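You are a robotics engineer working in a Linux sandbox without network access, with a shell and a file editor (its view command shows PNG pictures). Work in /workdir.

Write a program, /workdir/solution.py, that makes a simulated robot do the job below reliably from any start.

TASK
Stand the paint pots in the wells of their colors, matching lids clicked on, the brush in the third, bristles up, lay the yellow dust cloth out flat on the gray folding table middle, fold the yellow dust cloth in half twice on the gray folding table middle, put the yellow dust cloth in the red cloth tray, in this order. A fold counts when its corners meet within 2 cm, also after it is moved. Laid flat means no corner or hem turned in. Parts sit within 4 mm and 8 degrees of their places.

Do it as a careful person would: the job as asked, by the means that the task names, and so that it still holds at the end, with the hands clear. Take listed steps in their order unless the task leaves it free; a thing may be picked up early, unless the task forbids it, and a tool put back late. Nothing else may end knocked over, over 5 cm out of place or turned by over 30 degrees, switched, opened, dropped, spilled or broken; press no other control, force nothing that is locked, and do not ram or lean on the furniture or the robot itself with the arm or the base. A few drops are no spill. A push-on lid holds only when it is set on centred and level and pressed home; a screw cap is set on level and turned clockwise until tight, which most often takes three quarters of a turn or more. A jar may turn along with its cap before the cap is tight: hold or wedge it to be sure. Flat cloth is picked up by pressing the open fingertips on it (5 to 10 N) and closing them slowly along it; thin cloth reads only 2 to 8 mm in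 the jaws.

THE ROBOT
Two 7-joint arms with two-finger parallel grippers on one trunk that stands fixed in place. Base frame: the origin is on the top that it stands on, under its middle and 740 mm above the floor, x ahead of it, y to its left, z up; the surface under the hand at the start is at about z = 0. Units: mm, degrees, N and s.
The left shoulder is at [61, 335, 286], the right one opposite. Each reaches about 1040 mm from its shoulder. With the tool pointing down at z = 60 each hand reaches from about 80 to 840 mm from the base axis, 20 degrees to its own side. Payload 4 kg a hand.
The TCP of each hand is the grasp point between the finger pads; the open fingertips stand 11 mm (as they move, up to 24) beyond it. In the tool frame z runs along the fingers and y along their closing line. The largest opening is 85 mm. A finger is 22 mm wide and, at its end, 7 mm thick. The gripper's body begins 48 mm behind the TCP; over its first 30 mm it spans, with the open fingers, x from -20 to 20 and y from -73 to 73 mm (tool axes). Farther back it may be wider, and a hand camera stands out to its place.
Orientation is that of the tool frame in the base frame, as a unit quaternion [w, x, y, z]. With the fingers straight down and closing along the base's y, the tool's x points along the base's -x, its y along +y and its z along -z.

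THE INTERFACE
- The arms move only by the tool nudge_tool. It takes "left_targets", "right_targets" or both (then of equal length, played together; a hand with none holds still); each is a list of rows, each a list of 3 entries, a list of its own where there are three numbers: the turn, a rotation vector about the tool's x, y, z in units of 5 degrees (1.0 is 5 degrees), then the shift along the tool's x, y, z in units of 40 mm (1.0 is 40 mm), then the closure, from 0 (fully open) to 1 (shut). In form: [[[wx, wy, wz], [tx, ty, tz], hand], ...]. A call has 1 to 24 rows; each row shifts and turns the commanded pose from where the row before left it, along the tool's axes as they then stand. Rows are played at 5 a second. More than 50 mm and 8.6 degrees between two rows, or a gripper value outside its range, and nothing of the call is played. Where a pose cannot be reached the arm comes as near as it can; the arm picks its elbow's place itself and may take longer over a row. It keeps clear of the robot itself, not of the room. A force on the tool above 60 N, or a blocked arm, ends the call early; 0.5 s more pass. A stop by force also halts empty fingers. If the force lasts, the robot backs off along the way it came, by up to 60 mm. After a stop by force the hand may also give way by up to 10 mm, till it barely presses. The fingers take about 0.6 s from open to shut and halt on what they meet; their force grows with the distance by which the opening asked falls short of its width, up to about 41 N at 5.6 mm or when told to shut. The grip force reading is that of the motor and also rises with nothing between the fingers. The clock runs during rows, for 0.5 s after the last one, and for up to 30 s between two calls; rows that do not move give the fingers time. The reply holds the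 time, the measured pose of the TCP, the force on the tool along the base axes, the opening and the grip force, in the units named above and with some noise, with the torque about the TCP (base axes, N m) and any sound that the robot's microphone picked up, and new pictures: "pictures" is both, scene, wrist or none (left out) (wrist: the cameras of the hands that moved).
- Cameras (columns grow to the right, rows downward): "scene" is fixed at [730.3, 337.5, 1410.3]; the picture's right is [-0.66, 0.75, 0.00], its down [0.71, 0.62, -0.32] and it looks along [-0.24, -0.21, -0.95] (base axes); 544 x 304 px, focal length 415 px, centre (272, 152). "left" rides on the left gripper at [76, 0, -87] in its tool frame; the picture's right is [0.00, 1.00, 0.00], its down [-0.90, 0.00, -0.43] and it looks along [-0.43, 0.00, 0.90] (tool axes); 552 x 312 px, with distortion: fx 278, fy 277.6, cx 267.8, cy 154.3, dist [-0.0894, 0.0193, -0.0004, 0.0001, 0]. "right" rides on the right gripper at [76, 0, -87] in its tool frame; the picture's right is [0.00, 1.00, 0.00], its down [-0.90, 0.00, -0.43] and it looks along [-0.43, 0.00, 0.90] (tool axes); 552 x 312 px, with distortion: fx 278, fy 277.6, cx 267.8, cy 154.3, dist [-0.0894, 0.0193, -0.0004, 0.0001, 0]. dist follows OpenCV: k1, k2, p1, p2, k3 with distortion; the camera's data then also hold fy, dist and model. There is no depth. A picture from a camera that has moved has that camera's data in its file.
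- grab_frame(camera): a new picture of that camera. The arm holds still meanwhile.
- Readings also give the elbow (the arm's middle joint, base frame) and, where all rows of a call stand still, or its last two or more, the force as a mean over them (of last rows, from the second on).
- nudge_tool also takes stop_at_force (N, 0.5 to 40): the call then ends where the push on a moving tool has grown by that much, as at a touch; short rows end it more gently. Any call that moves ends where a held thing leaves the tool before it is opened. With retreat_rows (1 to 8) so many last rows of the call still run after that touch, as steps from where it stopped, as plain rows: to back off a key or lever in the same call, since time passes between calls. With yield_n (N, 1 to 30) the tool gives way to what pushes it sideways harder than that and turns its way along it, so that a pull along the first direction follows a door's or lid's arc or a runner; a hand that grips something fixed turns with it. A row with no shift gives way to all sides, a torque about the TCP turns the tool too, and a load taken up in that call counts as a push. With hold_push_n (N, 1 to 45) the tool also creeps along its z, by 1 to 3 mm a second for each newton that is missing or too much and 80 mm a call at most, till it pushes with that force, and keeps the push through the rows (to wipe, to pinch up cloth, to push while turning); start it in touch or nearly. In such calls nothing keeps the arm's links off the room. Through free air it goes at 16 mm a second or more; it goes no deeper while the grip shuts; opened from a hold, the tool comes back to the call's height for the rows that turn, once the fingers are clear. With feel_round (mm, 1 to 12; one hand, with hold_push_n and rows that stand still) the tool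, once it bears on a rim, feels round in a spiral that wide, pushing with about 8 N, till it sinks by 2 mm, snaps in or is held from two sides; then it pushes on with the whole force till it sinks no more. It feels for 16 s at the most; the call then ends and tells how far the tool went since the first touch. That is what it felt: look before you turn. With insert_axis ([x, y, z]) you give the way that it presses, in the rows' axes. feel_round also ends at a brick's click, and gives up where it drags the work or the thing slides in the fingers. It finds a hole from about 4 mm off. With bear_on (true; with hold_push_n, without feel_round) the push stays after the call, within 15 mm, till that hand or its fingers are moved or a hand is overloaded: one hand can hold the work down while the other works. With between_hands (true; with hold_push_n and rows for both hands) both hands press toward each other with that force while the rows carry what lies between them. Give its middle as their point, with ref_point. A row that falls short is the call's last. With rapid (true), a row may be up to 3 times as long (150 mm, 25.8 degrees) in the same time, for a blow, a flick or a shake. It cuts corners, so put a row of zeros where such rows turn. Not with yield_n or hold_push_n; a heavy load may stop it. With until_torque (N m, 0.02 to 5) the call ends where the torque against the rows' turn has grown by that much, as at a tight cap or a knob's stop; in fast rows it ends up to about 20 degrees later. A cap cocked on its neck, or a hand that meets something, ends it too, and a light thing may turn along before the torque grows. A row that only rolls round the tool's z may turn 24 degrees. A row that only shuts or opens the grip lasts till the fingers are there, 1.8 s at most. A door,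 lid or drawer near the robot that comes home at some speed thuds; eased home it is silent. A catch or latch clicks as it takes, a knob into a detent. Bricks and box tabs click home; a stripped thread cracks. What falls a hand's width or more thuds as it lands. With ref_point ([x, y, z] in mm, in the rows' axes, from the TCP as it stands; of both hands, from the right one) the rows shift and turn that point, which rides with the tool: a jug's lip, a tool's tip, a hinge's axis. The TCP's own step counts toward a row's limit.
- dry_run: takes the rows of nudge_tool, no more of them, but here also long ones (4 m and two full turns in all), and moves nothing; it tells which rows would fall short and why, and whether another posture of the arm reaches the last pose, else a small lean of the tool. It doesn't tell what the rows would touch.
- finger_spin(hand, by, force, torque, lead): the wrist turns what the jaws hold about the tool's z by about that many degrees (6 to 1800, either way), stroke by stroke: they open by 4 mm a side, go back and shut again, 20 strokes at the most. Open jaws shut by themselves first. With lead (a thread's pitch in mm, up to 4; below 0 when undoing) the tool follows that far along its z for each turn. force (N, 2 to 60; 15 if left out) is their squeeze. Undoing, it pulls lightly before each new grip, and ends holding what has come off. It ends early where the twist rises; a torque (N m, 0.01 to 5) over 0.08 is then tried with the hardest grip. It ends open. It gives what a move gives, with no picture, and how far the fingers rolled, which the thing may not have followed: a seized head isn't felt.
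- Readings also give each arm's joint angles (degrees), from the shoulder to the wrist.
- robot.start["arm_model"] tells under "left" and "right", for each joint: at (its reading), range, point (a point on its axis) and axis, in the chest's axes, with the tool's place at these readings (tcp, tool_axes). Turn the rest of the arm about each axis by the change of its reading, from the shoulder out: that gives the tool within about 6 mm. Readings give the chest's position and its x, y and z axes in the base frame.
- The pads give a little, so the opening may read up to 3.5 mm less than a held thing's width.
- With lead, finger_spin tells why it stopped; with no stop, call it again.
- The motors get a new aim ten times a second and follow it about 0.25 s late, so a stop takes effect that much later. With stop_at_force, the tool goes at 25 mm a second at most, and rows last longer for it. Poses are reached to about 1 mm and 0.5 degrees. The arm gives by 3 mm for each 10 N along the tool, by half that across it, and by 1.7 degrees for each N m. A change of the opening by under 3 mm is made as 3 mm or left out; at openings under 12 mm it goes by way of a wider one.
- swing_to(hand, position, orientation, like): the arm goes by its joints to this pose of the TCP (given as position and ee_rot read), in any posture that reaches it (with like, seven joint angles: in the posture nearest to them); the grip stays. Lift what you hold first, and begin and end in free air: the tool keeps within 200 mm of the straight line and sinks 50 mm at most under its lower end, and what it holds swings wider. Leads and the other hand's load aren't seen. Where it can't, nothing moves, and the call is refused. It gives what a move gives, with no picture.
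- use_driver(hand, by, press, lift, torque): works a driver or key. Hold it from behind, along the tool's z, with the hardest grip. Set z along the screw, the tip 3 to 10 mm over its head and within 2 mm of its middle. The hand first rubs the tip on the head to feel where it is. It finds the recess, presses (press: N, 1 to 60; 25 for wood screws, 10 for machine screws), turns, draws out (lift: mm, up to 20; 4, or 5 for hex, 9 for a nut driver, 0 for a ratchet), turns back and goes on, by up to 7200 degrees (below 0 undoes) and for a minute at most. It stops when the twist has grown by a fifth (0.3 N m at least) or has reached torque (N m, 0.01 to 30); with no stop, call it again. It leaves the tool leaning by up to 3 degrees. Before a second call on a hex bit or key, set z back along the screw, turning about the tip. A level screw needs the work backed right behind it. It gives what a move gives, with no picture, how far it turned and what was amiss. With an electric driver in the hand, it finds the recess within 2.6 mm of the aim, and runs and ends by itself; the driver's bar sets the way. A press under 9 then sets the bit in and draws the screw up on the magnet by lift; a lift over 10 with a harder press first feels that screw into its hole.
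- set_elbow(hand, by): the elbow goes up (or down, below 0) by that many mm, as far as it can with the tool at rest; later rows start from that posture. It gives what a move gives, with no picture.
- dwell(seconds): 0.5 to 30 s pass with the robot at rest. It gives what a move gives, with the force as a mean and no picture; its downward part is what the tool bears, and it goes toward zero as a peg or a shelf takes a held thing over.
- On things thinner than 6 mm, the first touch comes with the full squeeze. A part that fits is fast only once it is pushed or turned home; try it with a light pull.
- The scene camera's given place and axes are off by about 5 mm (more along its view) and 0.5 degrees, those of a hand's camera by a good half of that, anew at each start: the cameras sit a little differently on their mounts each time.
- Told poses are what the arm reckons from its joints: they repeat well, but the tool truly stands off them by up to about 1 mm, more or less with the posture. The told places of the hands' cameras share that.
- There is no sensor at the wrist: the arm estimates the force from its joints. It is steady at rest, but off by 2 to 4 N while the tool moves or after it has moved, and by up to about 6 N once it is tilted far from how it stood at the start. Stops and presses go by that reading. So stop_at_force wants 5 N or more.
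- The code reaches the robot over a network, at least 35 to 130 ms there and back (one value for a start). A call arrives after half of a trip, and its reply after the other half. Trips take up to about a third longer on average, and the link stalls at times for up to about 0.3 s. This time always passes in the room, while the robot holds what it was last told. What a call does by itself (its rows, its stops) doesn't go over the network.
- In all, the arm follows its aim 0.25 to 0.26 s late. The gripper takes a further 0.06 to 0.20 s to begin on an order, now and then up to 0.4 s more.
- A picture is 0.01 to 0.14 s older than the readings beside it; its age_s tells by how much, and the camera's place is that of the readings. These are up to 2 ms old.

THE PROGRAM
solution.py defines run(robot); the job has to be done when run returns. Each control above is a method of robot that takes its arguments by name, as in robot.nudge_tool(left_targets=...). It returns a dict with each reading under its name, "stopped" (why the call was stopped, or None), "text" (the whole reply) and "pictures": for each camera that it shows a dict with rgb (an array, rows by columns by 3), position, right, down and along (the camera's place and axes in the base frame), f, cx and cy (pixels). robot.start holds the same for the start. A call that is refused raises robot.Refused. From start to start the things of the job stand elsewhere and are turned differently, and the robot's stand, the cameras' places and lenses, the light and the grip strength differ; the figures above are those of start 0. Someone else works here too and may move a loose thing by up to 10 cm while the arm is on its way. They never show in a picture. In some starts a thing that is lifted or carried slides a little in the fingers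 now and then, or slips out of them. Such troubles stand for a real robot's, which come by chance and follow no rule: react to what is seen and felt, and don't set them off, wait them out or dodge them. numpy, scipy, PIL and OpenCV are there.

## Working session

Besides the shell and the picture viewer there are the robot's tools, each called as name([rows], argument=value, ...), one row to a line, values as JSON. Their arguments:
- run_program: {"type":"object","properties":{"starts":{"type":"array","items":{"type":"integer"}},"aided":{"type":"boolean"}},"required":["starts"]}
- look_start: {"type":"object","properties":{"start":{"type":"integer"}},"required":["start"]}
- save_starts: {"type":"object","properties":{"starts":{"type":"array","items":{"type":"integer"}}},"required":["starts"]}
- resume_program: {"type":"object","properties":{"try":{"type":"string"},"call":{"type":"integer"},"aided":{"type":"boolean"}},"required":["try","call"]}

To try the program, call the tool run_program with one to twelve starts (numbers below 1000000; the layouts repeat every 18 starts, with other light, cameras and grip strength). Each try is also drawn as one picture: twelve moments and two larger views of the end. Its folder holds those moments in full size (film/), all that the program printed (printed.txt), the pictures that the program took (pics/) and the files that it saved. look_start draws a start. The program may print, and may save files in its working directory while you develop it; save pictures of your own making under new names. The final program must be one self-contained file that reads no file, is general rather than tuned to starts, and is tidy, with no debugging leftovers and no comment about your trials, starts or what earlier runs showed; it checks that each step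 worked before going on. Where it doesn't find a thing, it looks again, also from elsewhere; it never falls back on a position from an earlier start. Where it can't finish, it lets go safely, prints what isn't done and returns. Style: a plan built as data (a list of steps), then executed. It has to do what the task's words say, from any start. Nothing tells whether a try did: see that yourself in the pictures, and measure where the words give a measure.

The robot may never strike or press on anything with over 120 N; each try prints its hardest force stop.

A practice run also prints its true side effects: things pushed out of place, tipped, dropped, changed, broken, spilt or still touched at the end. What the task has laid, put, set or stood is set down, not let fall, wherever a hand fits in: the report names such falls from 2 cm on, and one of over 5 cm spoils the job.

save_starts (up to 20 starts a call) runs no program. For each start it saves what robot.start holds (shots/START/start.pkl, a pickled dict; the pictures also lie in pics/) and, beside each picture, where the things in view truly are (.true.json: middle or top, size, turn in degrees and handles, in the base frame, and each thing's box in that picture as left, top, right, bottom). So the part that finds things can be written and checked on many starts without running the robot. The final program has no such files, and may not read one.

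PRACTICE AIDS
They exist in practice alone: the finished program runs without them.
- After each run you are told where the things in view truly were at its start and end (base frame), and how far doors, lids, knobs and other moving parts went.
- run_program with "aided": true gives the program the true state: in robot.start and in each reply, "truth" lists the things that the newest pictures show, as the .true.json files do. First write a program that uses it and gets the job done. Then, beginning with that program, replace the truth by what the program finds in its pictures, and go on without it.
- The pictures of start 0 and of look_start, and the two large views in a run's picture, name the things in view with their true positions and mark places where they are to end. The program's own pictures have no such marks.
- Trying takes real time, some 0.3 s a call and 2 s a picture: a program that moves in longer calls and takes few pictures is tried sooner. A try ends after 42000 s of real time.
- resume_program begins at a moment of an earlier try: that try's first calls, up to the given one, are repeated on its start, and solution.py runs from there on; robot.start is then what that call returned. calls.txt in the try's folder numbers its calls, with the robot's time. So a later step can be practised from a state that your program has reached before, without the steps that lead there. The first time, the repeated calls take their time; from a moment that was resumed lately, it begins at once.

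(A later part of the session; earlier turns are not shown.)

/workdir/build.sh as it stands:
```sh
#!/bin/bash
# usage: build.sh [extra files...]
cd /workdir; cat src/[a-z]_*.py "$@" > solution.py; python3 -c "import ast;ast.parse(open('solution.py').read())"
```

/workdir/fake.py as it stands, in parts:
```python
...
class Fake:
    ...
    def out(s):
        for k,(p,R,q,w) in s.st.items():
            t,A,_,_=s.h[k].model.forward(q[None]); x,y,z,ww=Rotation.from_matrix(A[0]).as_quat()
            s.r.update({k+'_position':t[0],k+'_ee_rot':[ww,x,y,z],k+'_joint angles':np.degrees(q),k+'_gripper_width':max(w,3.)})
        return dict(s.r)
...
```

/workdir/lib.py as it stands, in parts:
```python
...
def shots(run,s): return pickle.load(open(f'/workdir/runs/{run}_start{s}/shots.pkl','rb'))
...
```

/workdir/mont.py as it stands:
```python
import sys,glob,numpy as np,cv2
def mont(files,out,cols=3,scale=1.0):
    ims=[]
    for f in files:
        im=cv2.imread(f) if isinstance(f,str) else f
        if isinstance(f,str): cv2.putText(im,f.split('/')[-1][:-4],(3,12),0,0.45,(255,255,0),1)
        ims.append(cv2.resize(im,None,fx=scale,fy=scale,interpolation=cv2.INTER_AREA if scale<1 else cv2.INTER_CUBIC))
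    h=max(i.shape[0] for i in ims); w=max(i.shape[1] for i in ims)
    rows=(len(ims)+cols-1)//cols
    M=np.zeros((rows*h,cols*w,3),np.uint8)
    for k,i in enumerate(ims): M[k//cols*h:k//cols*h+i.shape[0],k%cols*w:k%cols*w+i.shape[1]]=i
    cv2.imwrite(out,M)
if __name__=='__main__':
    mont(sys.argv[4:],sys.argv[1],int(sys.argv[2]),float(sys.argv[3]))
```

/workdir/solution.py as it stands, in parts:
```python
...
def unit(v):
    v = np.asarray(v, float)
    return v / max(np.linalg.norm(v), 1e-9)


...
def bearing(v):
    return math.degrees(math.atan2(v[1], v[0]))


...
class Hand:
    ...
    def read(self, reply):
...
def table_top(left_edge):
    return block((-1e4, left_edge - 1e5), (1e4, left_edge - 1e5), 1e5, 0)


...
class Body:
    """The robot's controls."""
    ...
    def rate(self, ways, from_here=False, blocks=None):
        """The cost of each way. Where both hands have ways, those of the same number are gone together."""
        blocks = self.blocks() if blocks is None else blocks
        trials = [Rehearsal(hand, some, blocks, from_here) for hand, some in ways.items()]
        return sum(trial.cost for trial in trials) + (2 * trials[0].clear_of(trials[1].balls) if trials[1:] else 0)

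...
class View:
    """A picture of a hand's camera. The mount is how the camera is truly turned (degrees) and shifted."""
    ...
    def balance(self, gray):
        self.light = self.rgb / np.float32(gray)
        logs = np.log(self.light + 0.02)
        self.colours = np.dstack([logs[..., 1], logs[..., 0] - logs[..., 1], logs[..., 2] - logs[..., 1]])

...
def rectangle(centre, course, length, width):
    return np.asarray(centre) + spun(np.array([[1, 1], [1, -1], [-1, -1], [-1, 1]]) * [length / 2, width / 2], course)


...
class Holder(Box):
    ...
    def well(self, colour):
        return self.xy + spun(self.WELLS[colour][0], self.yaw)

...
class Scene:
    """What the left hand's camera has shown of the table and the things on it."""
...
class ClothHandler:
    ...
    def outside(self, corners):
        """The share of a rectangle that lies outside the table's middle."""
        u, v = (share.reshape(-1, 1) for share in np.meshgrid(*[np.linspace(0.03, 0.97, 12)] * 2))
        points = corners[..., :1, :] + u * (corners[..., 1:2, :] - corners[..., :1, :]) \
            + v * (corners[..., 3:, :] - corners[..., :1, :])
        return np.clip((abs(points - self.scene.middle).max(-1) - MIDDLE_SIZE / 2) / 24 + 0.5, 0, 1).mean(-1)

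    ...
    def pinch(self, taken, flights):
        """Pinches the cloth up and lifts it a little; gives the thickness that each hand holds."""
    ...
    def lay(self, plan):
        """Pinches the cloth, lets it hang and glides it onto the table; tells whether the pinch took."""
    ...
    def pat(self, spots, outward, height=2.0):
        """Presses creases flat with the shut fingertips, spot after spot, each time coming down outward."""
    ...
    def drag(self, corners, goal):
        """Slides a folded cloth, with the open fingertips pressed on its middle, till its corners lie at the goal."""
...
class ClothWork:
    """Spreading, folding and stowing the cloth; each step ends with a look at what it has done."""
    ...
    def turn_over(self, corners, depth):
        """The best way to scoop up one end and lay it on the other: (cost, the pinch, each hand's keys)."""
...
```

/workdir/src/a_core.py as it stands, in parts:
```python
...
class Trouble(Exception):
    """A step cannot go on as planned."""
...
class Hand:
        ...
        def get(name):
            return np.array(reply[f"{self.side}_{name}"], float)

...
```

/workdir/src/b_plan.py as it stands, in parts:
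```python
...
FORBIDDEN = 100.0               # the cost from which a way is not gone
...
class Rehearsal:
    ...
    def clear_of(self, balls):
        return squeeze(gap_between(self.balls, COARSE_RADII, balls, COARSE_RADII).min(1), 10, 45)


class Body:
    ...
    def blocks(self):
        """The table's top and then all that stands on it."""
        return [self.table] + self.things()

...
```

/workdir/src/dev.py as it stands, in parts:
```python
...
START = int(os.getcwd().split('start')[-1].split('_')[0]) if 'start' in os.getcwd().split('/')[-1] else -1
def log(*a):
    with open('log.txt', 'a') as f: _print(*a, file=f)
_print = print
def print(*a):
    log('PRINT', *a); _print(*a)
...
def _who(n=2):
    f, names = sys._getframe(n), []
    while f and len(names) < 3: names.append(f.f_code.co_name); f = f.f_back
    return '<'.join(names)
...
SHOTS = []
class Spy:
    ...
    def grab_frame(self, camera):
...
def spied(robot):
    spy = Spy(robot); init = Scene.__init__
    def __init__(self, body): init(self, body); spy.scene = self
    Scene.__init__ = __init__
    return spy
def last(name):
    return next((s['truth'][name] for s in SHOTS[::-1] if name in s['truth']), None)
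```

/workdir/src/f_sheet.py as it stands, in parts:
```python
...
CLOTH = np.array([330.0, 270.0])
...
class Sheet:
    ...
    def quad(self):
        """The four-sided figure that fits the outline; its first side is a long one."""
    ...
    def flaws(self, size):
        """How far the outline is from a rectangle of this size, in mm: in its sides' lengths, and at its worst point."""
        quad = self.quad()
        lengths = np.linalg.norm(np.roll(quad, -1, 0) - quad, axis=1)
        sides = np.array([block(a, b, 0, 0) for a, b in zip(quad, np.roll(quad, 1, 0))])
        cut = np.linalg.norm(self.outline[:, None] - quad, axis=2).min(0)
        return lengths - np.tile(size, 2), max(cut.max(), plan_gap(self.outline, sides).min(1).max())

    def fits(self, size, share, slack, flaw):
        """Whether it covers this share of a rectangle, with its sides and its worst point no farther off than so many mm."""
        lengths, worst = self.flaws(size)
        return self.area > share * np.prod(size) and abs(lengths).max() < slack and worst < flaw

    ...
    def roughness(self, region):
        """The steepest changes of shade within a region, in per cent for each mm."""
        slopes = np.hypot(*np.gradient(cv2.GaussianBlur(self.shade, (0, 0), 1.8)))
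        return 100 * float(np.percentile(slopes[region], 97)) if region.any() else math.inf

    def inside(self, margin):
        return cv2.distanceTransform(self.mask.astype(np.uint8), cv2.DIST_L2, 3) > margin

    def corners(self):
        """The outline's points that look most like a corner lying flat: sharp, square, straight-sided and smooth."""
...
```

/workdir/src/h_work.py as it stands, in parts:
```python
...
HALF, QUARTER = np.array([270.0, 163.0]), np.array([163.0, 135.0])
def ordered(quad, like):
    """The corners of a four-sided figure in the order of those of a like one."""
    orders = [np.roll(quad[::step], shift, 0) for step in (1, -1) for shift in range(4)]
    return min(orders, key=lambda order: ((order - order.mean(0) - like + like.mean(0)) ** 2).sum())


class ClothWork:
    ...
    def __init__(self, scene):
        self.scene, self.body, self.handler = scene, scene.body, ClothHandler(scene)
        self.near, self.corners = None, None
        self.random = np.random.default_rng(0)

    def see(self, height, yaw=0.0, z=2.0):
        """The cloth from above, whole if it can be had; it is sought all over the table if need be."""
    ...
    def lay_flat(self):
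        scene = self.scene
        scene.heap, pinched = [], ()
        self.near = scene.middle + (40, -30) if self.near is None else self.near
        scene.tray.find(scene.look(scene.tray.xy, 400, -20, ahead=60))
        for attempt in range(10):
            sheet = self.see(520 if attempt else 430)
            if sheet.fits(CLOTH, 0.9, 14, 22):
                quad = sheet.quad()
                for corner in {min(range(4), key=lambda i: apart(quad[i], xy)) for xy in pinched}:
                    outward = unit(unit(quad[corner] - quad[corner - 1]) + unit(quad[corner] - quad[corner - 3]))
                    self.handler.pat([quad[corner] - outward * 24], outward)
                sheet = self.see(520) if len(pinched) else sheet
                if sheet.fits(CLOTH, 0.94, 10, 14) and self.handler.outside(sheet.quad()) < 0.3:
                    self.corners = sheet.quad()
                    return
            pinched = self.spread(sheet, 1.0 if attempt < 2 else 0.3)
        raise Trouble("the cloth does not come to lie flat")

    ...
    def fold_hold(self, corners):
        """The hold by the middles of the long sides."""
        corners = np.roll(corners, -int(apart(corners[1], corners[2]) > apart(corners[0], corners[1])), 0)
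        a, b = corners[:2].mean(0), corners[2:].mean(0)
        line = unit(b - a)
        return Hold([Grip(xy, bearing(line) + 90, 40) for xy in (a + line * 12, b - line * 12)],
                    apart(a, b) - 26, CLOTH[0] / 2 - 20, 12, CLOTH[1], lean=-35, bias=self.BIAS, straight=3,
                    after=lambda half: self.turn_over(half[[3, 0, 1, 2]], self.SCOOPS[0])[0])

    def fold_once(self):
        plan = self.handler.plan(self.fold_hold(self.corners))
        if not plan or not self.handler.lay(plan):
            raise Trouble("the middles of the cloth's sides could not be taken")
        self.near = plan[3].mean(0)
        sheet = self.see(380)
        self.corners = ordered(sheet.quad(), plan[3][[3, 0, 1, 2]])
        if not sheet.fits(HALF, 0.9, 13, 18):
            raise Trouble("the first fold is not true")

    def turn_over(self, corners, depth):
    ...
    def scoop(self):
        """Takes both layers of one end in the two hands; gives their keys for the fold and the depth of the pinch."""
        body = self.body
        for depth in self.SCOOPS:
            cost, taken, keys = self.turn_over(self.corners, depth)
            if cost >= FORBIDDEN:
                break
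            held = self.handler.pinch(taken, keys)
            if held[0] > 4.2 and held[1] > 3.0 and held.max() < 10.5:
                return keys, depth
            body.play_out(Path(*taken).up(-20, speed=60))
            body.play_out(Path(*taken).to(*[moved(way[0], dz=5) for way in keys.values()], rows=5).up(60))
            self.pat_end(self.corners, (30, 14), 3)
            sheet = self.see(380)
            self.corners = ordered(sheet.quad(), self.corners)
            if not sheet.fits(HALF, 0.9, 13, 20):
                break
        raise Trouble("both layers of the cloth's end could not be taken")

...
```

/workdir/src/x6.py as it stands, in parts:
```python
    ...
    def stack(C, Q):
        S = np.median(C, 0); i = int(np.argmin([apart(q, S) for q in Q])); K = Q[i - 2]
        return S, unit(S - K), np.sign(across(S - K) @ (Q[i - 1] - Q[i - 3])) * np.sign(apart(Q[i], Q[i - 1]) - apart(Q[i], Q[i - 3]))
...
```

```bash
cd /workdir; ls -d runs/005_start* | tr '\n' ' '; cat > t_fake.py <<'EOF'
import sys,os,time
os.environ['OMP_NUM_THREADS']='1'
import lib,numpy as np,cv2
from fake import Fake
src=open('solution.py').read(); os.makedirs('/tmp/fk',exist_ok=True)
def heap_view(n):
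    if os.path.exists(f'/workdir/runs/005_start{n}/shots.pkl'):
        sh=[x for x in lib.shots('005',n) if x['tag']=='top']
        if sh:
            v=lib.View(sh[0]['pic'],85,np.zeros(6),np.ones(3)); v.balance(np.median(v.rgb[v.clear>0],0)); return v
for n in map(int,sys.argv[1:]):
    M={}; exec(src,M); globals().update({k:v for k,v in M.items() if k in 'Body Scene ClothWork ClothHandler rectangle spun Trouble table_top Sheet Corner bearing unit tip_of'.split()})
    r=Fake(n,M); b=Body(r); sc=Scene(b); T=r.T; hc=np.array(T['pot holder']['centre'][:2]); sc.middle=hc-(400,34); b.table=table_top(sc.middle[1]+450)
    sc.holder.xy=hc; sc.tray.xy=np.array(T['red cloth tray']['centre'][:2]); sc.tray.yaw=T['red cloth tray']['yaw']; sc.tray.find=lambda *a:True
    for p in sc.parts.values(): p.xy=sc.holder.well(p.colour); p.foot=47 if 'lid' in p.name else 5
    st=dict(poly=None); hv=heap_view(n); C=np.array(T['yellow dust cloth']['own_corners'])[:,:2]
    if hv is None: st['poly']=C; st['true']=True
    class V:
        def plan(s,z,centre,reach,step):
            if st['poly'] is None: return hv.plan(z,centre,reach,step)
            line=np.arange(-reach,reach+.5); g=np.stack(np.meshgrid(centre[0]+line,centre[1]+line,indexing='ij'),-1); m=np.zeros(g.shape[:2],'u1')
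            cv2.fillPoly(m,[np.round(st['poly']-g[0,0])[:,::-1].astype('i4')],1)
            return g,(m[...,None]*np.array([0,.24,-1.3])).astype('f4'),np.ones(m.shape,bool)
    sc.shoot=V
    W=ClothWork(sc); H=W.handler; lay,drag,pinch,plan,pe,tf=H.lay,H.drag,H.pinch,H.plan,W.pat_end,W.tray_flight; out=[]
    def _plan(hold):
        t=time.time(); p=plan(hold); k='fold1' if hold.body is None else f'{len(hold.grips)}c'
        out.append(f"{k}:"+(f"{p[0]:.0f} at {p[3].mean(0).round().astype(int)} c{bearing(p[3][0]-p[3][3]):.0f} out{H.outside(p[3]):.2f}" if p else 'none')+f' {time.time()-t:.0f}s'); st['hold']=hold; return p
    def _lay(p):
        lay(p); Q=p[3]; u=unit(Q[0]-Q[3]); L=163 if st['hold'].body is None else 600-st['hold'].width
        st['poly']=rectangle(Q.mean(0),bearing(u),L,st['hold'].width) if len(p[1])==2 else np.array([(Q[0]+Q[1])/2,Q[0]*.4+Q[3]*.6,(Q[2]+Q[3])/2,Q[1]*.6+Q[2]*.4]); return True
    def _pinch(taken,fl):
        pinch(taken,fl)
        if next(iter(taken.values()))[0].scoop:
            h=W.corners; st['poly']=np.array([(h[0]+h[3])/2,(h[1]+h[2])/2,h[2],h[3]]); out.append(f'fold2:{W.turn_over(h,44)[0]:.0f}')
        return np.array([6.,6.])
    def _drag(c,g): drag(c,g); st['poly']=g; out.append('drag')
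    def _tf():
        k,o=tf(); st['poly']=rectangle(sc.tray.xy,sc.tray.yaw,163,135); out.append(f'tray:{b.rate({b.left:k[None]})[0]:.0f}'); return k,o
    H.plan,H.lay,H.pinch,H.drag,W.tray_flight=_plan,_lay,_pinch,_drag,_tf
    sw=r.swing_to
    def _sw(**k): out.append('SWING'); return sw(**k)
    r.swing_to=_sw; pat=H.pat
    def _pat(*a):
        t=r.r['clock']; pat(*a)
        if t==r.r['clock']: out.append('NOPAT')
    H.pat=_pat
    try:
        for f in (W.lay_flat,W.fold_once,W.fold_again,W.stow): f()
    except Trouble as t: out.append(f'TROUBLE {t}')
    print(n,'' if hv else '(true)',sc.middle.astype(int),round(r.r['clock']),'s |',' | '.join(out),flush=True)
EOF
(python3 t_fake.py 0 1 2 3 4 5 6 7 8 > /tmp/o1 2>&1 & python3 t_fake.py 9 10 11 12 13 14 15 16 17 > /tmp/o2 2>&1; wait); cat /tmp/o1 /tmp/o2 | cut -c1-420
```

```text
runs/005_start0 runs/005_start1 runs/005_start10 runs/005_start11 runs/005_start12 runs/005_start15 runs/005_start16 runs/005_start3 runs/005_start4 runs/005_start5 runs/005_start6 runs/005_start7 0  [200 100] 242 s | 2c:9 at [220 100] c-60 out0.01 2s | fold1:5 at [220  40] c0 out0.00 6s | fold2:3 | drag | drag | tray:0
1  [200 100] 235 s | 2c:11 at [260 130] c-105 out0.04 1s | NOPAT | fold1:9 at [300 160] c-30 out0.05 4s | fold2:2 | drag | drag | tray:2
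2 (true) [150 100] 241 s | 2c:none 0s | 2c:5 at [210 100] c-60 out0.05 2s | fold1:6 at [230  40] c0 out0.00 5s | fold2:3 | drag | drag | tray:0
3  [250  50] 248 s | 2c:3 at [290  20] c-180 out0.01 1s | SWING | SWING | fold1:3 at [270  50] c0 out0.00 5s | fold2:3 | drag | drag | tray:0
4  [200 150] 275 s | 2c:none 0s | 2c:4 at [220 120] c-45 out0.03 2s | SWING | fold1:5 at [280 120] c0 out0.00 4s | fold2:3 | drag | drag | tray:1 | SWING
5  [250  50] 266 s | 2c:2 at [250  50] c-75 out0.00 2s | fold1:3 at [310  50] c0 out0.00 5s | fold2:3 | drag | drag | tray:3
6  [200 150] 262 s | 2c:2 at [220 120] c-60 out0.03 2s | fold1:4 at [280 120] c0 out0.00 6s | fold2:3 | drag | drag | tray:3
7  [200 150] 250 s | 2c:9 at [260 150] c60 out0.05 1s | fold1:14 at [240  90] c45 out0.01 4s | SWING | fold2:4 | drag | drag | tray:0
8 (true) [200 100] 246 s | 2c:17 at [240  70] c-150 out0.05 1s | SWING | SWING | fold1:7 at [260  70] c15 out0.00 3s | fold2:2 | drag | drag | tray:0
9 (true) [150  50] 269 s | 2c:none 0s | 2c:8 at [230  50] c105 out0.07 1s | SWING | fold1:7 at [250  20] c0 out0.00 4s | fold2:6 | drag | drag | tray:3
10  [250 100] 248 s | 2c:0 at [250 100] c-45 out0.01 2s | fold1:3 at [290 130] c0 out0.00 5s | fold2:3 | drag | drag | tray:3
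11  [250 150] 276 s | 2c:3 at [270 150] c-30 out0.01 2s | fold1:3 at [290 150] c0 out0.00 3s | fold2:2 | drag | drag | tray:0 | SWING
12  [250 100] 244 s | 2c:0 at [250 100] c-45 out0.01 2s | fold1:3 at [290 130] c0 out0.00 5s | fold2:3 | drag | drag | tray:0
13 (true) [250  50] 98 s | 2c:none 0s | 2c:none 0s | 2c:1 at [270  50] c75 out0.00 4s | SWING | fold1:7 at [290 110] c-30 out0.01 3s | TROUBLE both layers of the cloth's end could not be taken
14 (true) [200 100] 257 s | 2c:7 at [220 100] c135 out0.02 1s | fold1:5 at [220  40] c0 out0.00 6s | fold2:3 | drag | drag | tray:3
15  [200 150] 249 s | 2c:3 at [220 120] c-45 out0.03 2s | fold1:6 at [280 210] c-15 out0.01 5s | fold2:3 | drag | drag | tray:0
16  [200 100] 250 s | 2c:2 at [220 100] c-45 out0.02 2s | fold1:5 at [220  40] c0 out0.00 4s | fold2:3 | drag | drag | tray:0
17 (true) [250 100] 238 s | 2c:none 0s | 2c:none 0s | 2c:8 at [290 100] c75 out0.01 2s | fold1:8 at [310  70] c-30 out0.00 3s | fold2:4 | drag | drag | tray:2
```

```bash
cd /workdir; cat > /tmp/dbg.py <<'EOF'
import sys; sys.argv=['x','13']; exec(open('t_fake.py').read())
c=W.corners; print(c.round())
for d in (44,):
  for sh in ((0,0),(3,0),(-3,0),(0,3),(0,-3),(10,0),(0,-20)):
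    o=W.turn_over(c+sh,d); print(sh,round(o[0],1), o[2] and {h.side:k[[0,-2]].round().tolist() for h,k in o[2].items()} if sh==(0,0) else '')
o=W.turn_over(c,44)
if o[2]:
  R={h:M['Rehearsal'](h,k[None],b.blocks()) for h,k in o[2].items()}
  for h,x in R.items(): print(h.side,{k:round(float(v[0]),1) for k,v in x.parts.items()})
  a,bb=R.values(); print(a.clear_of(bb.balls))
EOF
python3 -c "exec(open('/tmp/dbg.py').read())"
```

```text
13 (true) [250  50] 98 s | 2c:none 0s | 2c:none 0s | 2c:1 at [270  50] c75 out0.00 5s | SWING | fold1:7 at [290 110] c-30 out0.01 4s | TROUBLE both layers of the cloth's end could not be taken
[[287. 268.]
 [428. 186.]
 [293. -48.]
 [152.  34.]]
(0, 0) 114.2 {'right': [[290.0, 248.0, 22.0, 150.0, 2.0, -4.0, 54.0], [177.0, 55.0, 41.0, 150.0, 20.0, 19.0, 0.0]], 'left': [[409.0, 178.0, 22.0, -30.0, -5.0, -0.0, 54.0], [298.0, -17.0, 41.0, -30.0, 9.0, 29.0, 0.0]]}
(3, 0) 142.3 
(-3, 0) 164.1 
(0, 3) 125.0 
(0, -3) 123.7 
(10, 0) 3.8 
(0, -20) 4.1 
right {'reach': 0.0, 'joints': 0.4, 'trunk': 110.1, 'column': 0.0, 'things': 0.0, 'table': 0.0}
left {'reach': 0.0, 'joints': 0.0, 'trunk': 0.0, 'column': 0.0, 'things': 0.0, 'table': 0.0}
[0.95]
```

```bash
cd /workdir; python3 - <<'EOF'
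p='src/h_work.py'; s=open(p).read()
s=s.replace('''                    self.corners = sheet.quad()
                    return
''','''                    self.first_fold = self.handler.plan(self.fold_hold(sheet.quad()))
                    if self.first_fold:
                        return
''')
s=s.replace("self.near, self.corners = None, None","self.near, self.corners, self.first_fold = None, None, None")
s=s.replace('''        plan = self.handler.plan(self.fold_hold(self.corners))
        if not plan or not self.handler.lay(plan):
            raise Trouble("the middles of the cloth's sides could not be taken")
        self.near = plan[3].mean(0)
        sheet = self.see(380)
        self.corners = ordered(sheet.quad(), plan[3][[3, 0, 1, 2]])
        if not sheet.fits(HALF, 0.9, 13, 18):
            raise Trouble("the first fold is not true")
''','''        if not self.handler.lay(self.first_fold):
            raise Trouble("the middles of the cloth's sides could not be taken")
        self.check_half(self.first_fold[3][[3, 0, 1, 2]])

    def check_half(self, corners):
        self.near = corners.mean(0)
        sheet = self.see(380)
        self.corners = ordered(sheet.quad(), corners)
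        if not sheet.fits(HALF, 0.9, 13, 20):
            raise Trouble("the first fold is not true")
''')
s=s.replace('''            if cost >= FORBIDDEN:
                break
            held''','''            if cost >= FORBIDDEN:
                goal = rectangle((max(self.scene.middle[0] + 50, 260), self.scene.middle[1] - 30), 0, *HALF[::-1])[[3, 0, 1, 2]]
                self.handler.drag(self.corners, goal)
                self.check_half(goal)
                continue
            held''')
s=s.replace('''            sheet = self.see(380)
            self.corners = ordered(sheet.quad(), self.corners)
            if not sheet.fits(HALF, 0.9, 13, 20):
                break
        raise Trouble("both''','''            self.check_half(self.corners)
        raise Trouble("both''')
s=s.replace("self.turn_over(half[[3, 0, 1, 2]], self.SCOOPS[0])[0]","self.turn_over(half[[3, 0, 1, 2]] - (12, 0), self.SCOOPS[0])[0]")
open(p,'w').write(s)
EOF
cat > src/x8.py <<'EOF'
LIST = [0, 1, 2, 3, 4, 5, 7, 8, 9, 12, 13, 16]
CAP = 520
def vary(V):
    ClothWork.SWEEP, ClothWork.TURN_LEAN = (('lean', 40.), ('level', 10.))[V % 2]
    ClothWork.BIAS = (-2., (3., 3., 0.)[V // 2 % 3])
    log('VARIANT', ClothWork.SWEEP, ClothWork.BIAS)
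EOF
cat > src/dev2.py <<'EOF'
class Cap(BaseException): pass
_run, _take = run, Body.take
def _capped(self, reply):
    r = _take(self, reply)
    if reply['clock'] > CAP: raise Cap()
    return r
Body.take = _capped
def cloth_line(tag):
    c = SHOTS[-1]['truth'].get('yellow dust cloth')
    if not c: return f'{tag} no truth'
    C = np.array(c['own_corners']); d = lambda i, j: int(round(np.linalg.norm(C[i] - C[j])))
    return f"{tag} n{len(SHOTS) - 1} open {c['lies_open']} top {c['top_z']:.0f} z {C[:, 2].astype(int).tolist()} 03:{d(0, 3)} 12:{d(1, 2)} 01:{d(0, 1)} 23:{d(2, 3)} 02:{d(0, 2)} 13:{d(1, 3)}"
def watch(cls, name, shoot=None, show=None):
    f = getattr(cls, name)
    def g(self, *a, **k):
        r = f(self, *a, **k)
        for cam in shoot or ():
            self.body.robot.tag = name; self.body.robot.grab_frame(camera=cam)
        log('EV', round(self.body.reply['clock']), name, show(self, r, *a) if show else '', cloth_line('|') if shoot or name == 'see' else '')
        return r
    setattr(cls, name, g)
def _sheet(self, s, *a):
    size = CLOTH if s.area > 60000 or a[0] > 400 else HALF if s.area > 32000 else QUARTER; l, w = s.flaws(size)
    return f"{'' if s.whole else 'PART '}share {s.area / np.prod(size):.2f} sides {l.round().astype(int).tolist()} worst {w:.0f} rough {s.roughness(s.inside(7)):.1f}"
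def _plan(self, p, hold):
    c = last('yellow dust cloth'); C = np.array(c['own_corners'])[:, :2] if c else np.zeros((4, 2))
    at = [f'{np.argmin(d)}@{d.min():.0f}' for g in hold.grips for d in [np.linalg.norm(C - g.xy, axis=1)]]
    return f"{at} span {hold.span:.0f} " + (f"cost {p[0]:.0f} at {p[3].mean(0).round().astype(int).tolist()} course {bearing(p[3][0] - p[3][3]):.0f}" if p else 'none')
watch(ClothWork, 'see', show=_sheet)
watch(ClothHandler, 'plan', show=_plan)
watch(ClothHandler, 'pinch', show=lambda s, r, *a: r)
watch(ClothHandler, 'pat', shoot=['left'])
watch(ClothHandler, 'drag')
_out = Body.play_out
def _outed(self, path):
    r = _out(self, path); who = _who(2)
    if who.startswith(('fold_again', 'stow')):
        for h in path.hands: self.robot.tag = 'in ' + who.split('<')[0]; self.robot.grab_frame(camera=h.side)
        log('ev', who.split('<')[0], [h.opening for h in path.hands], 'LEFT' if r else '', cloth_line('|'))
    elif r: log('EV left the tool', who)
    return r
Body.play_out = _outed
def run(robot):
    vary(LIST.index(START) if START in LIST else 0)
    try: _run(spied(robot))
    except Cap: log('EV CAP'); _print('CAP')
    except Exception: log('CRASH', traceback.format_exc()); _print('CRASH')
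EOF
./build.sh; python3 t_fake.py 13 | cut -c1-300; ./build.sh src/dev.py src/x8.py src/dev2.py; python3 -c "import solution"
```

```text
13 (true) [250  50] 272 s | 2c:none 0s | 2c:none 0s | 2c:1 at [270  50] c75 out0.00 4s | SWING | fold1:7 at [290 110] c-30 out0.01 4s | drag | fold2:3 | drag | drag | tray:3
```

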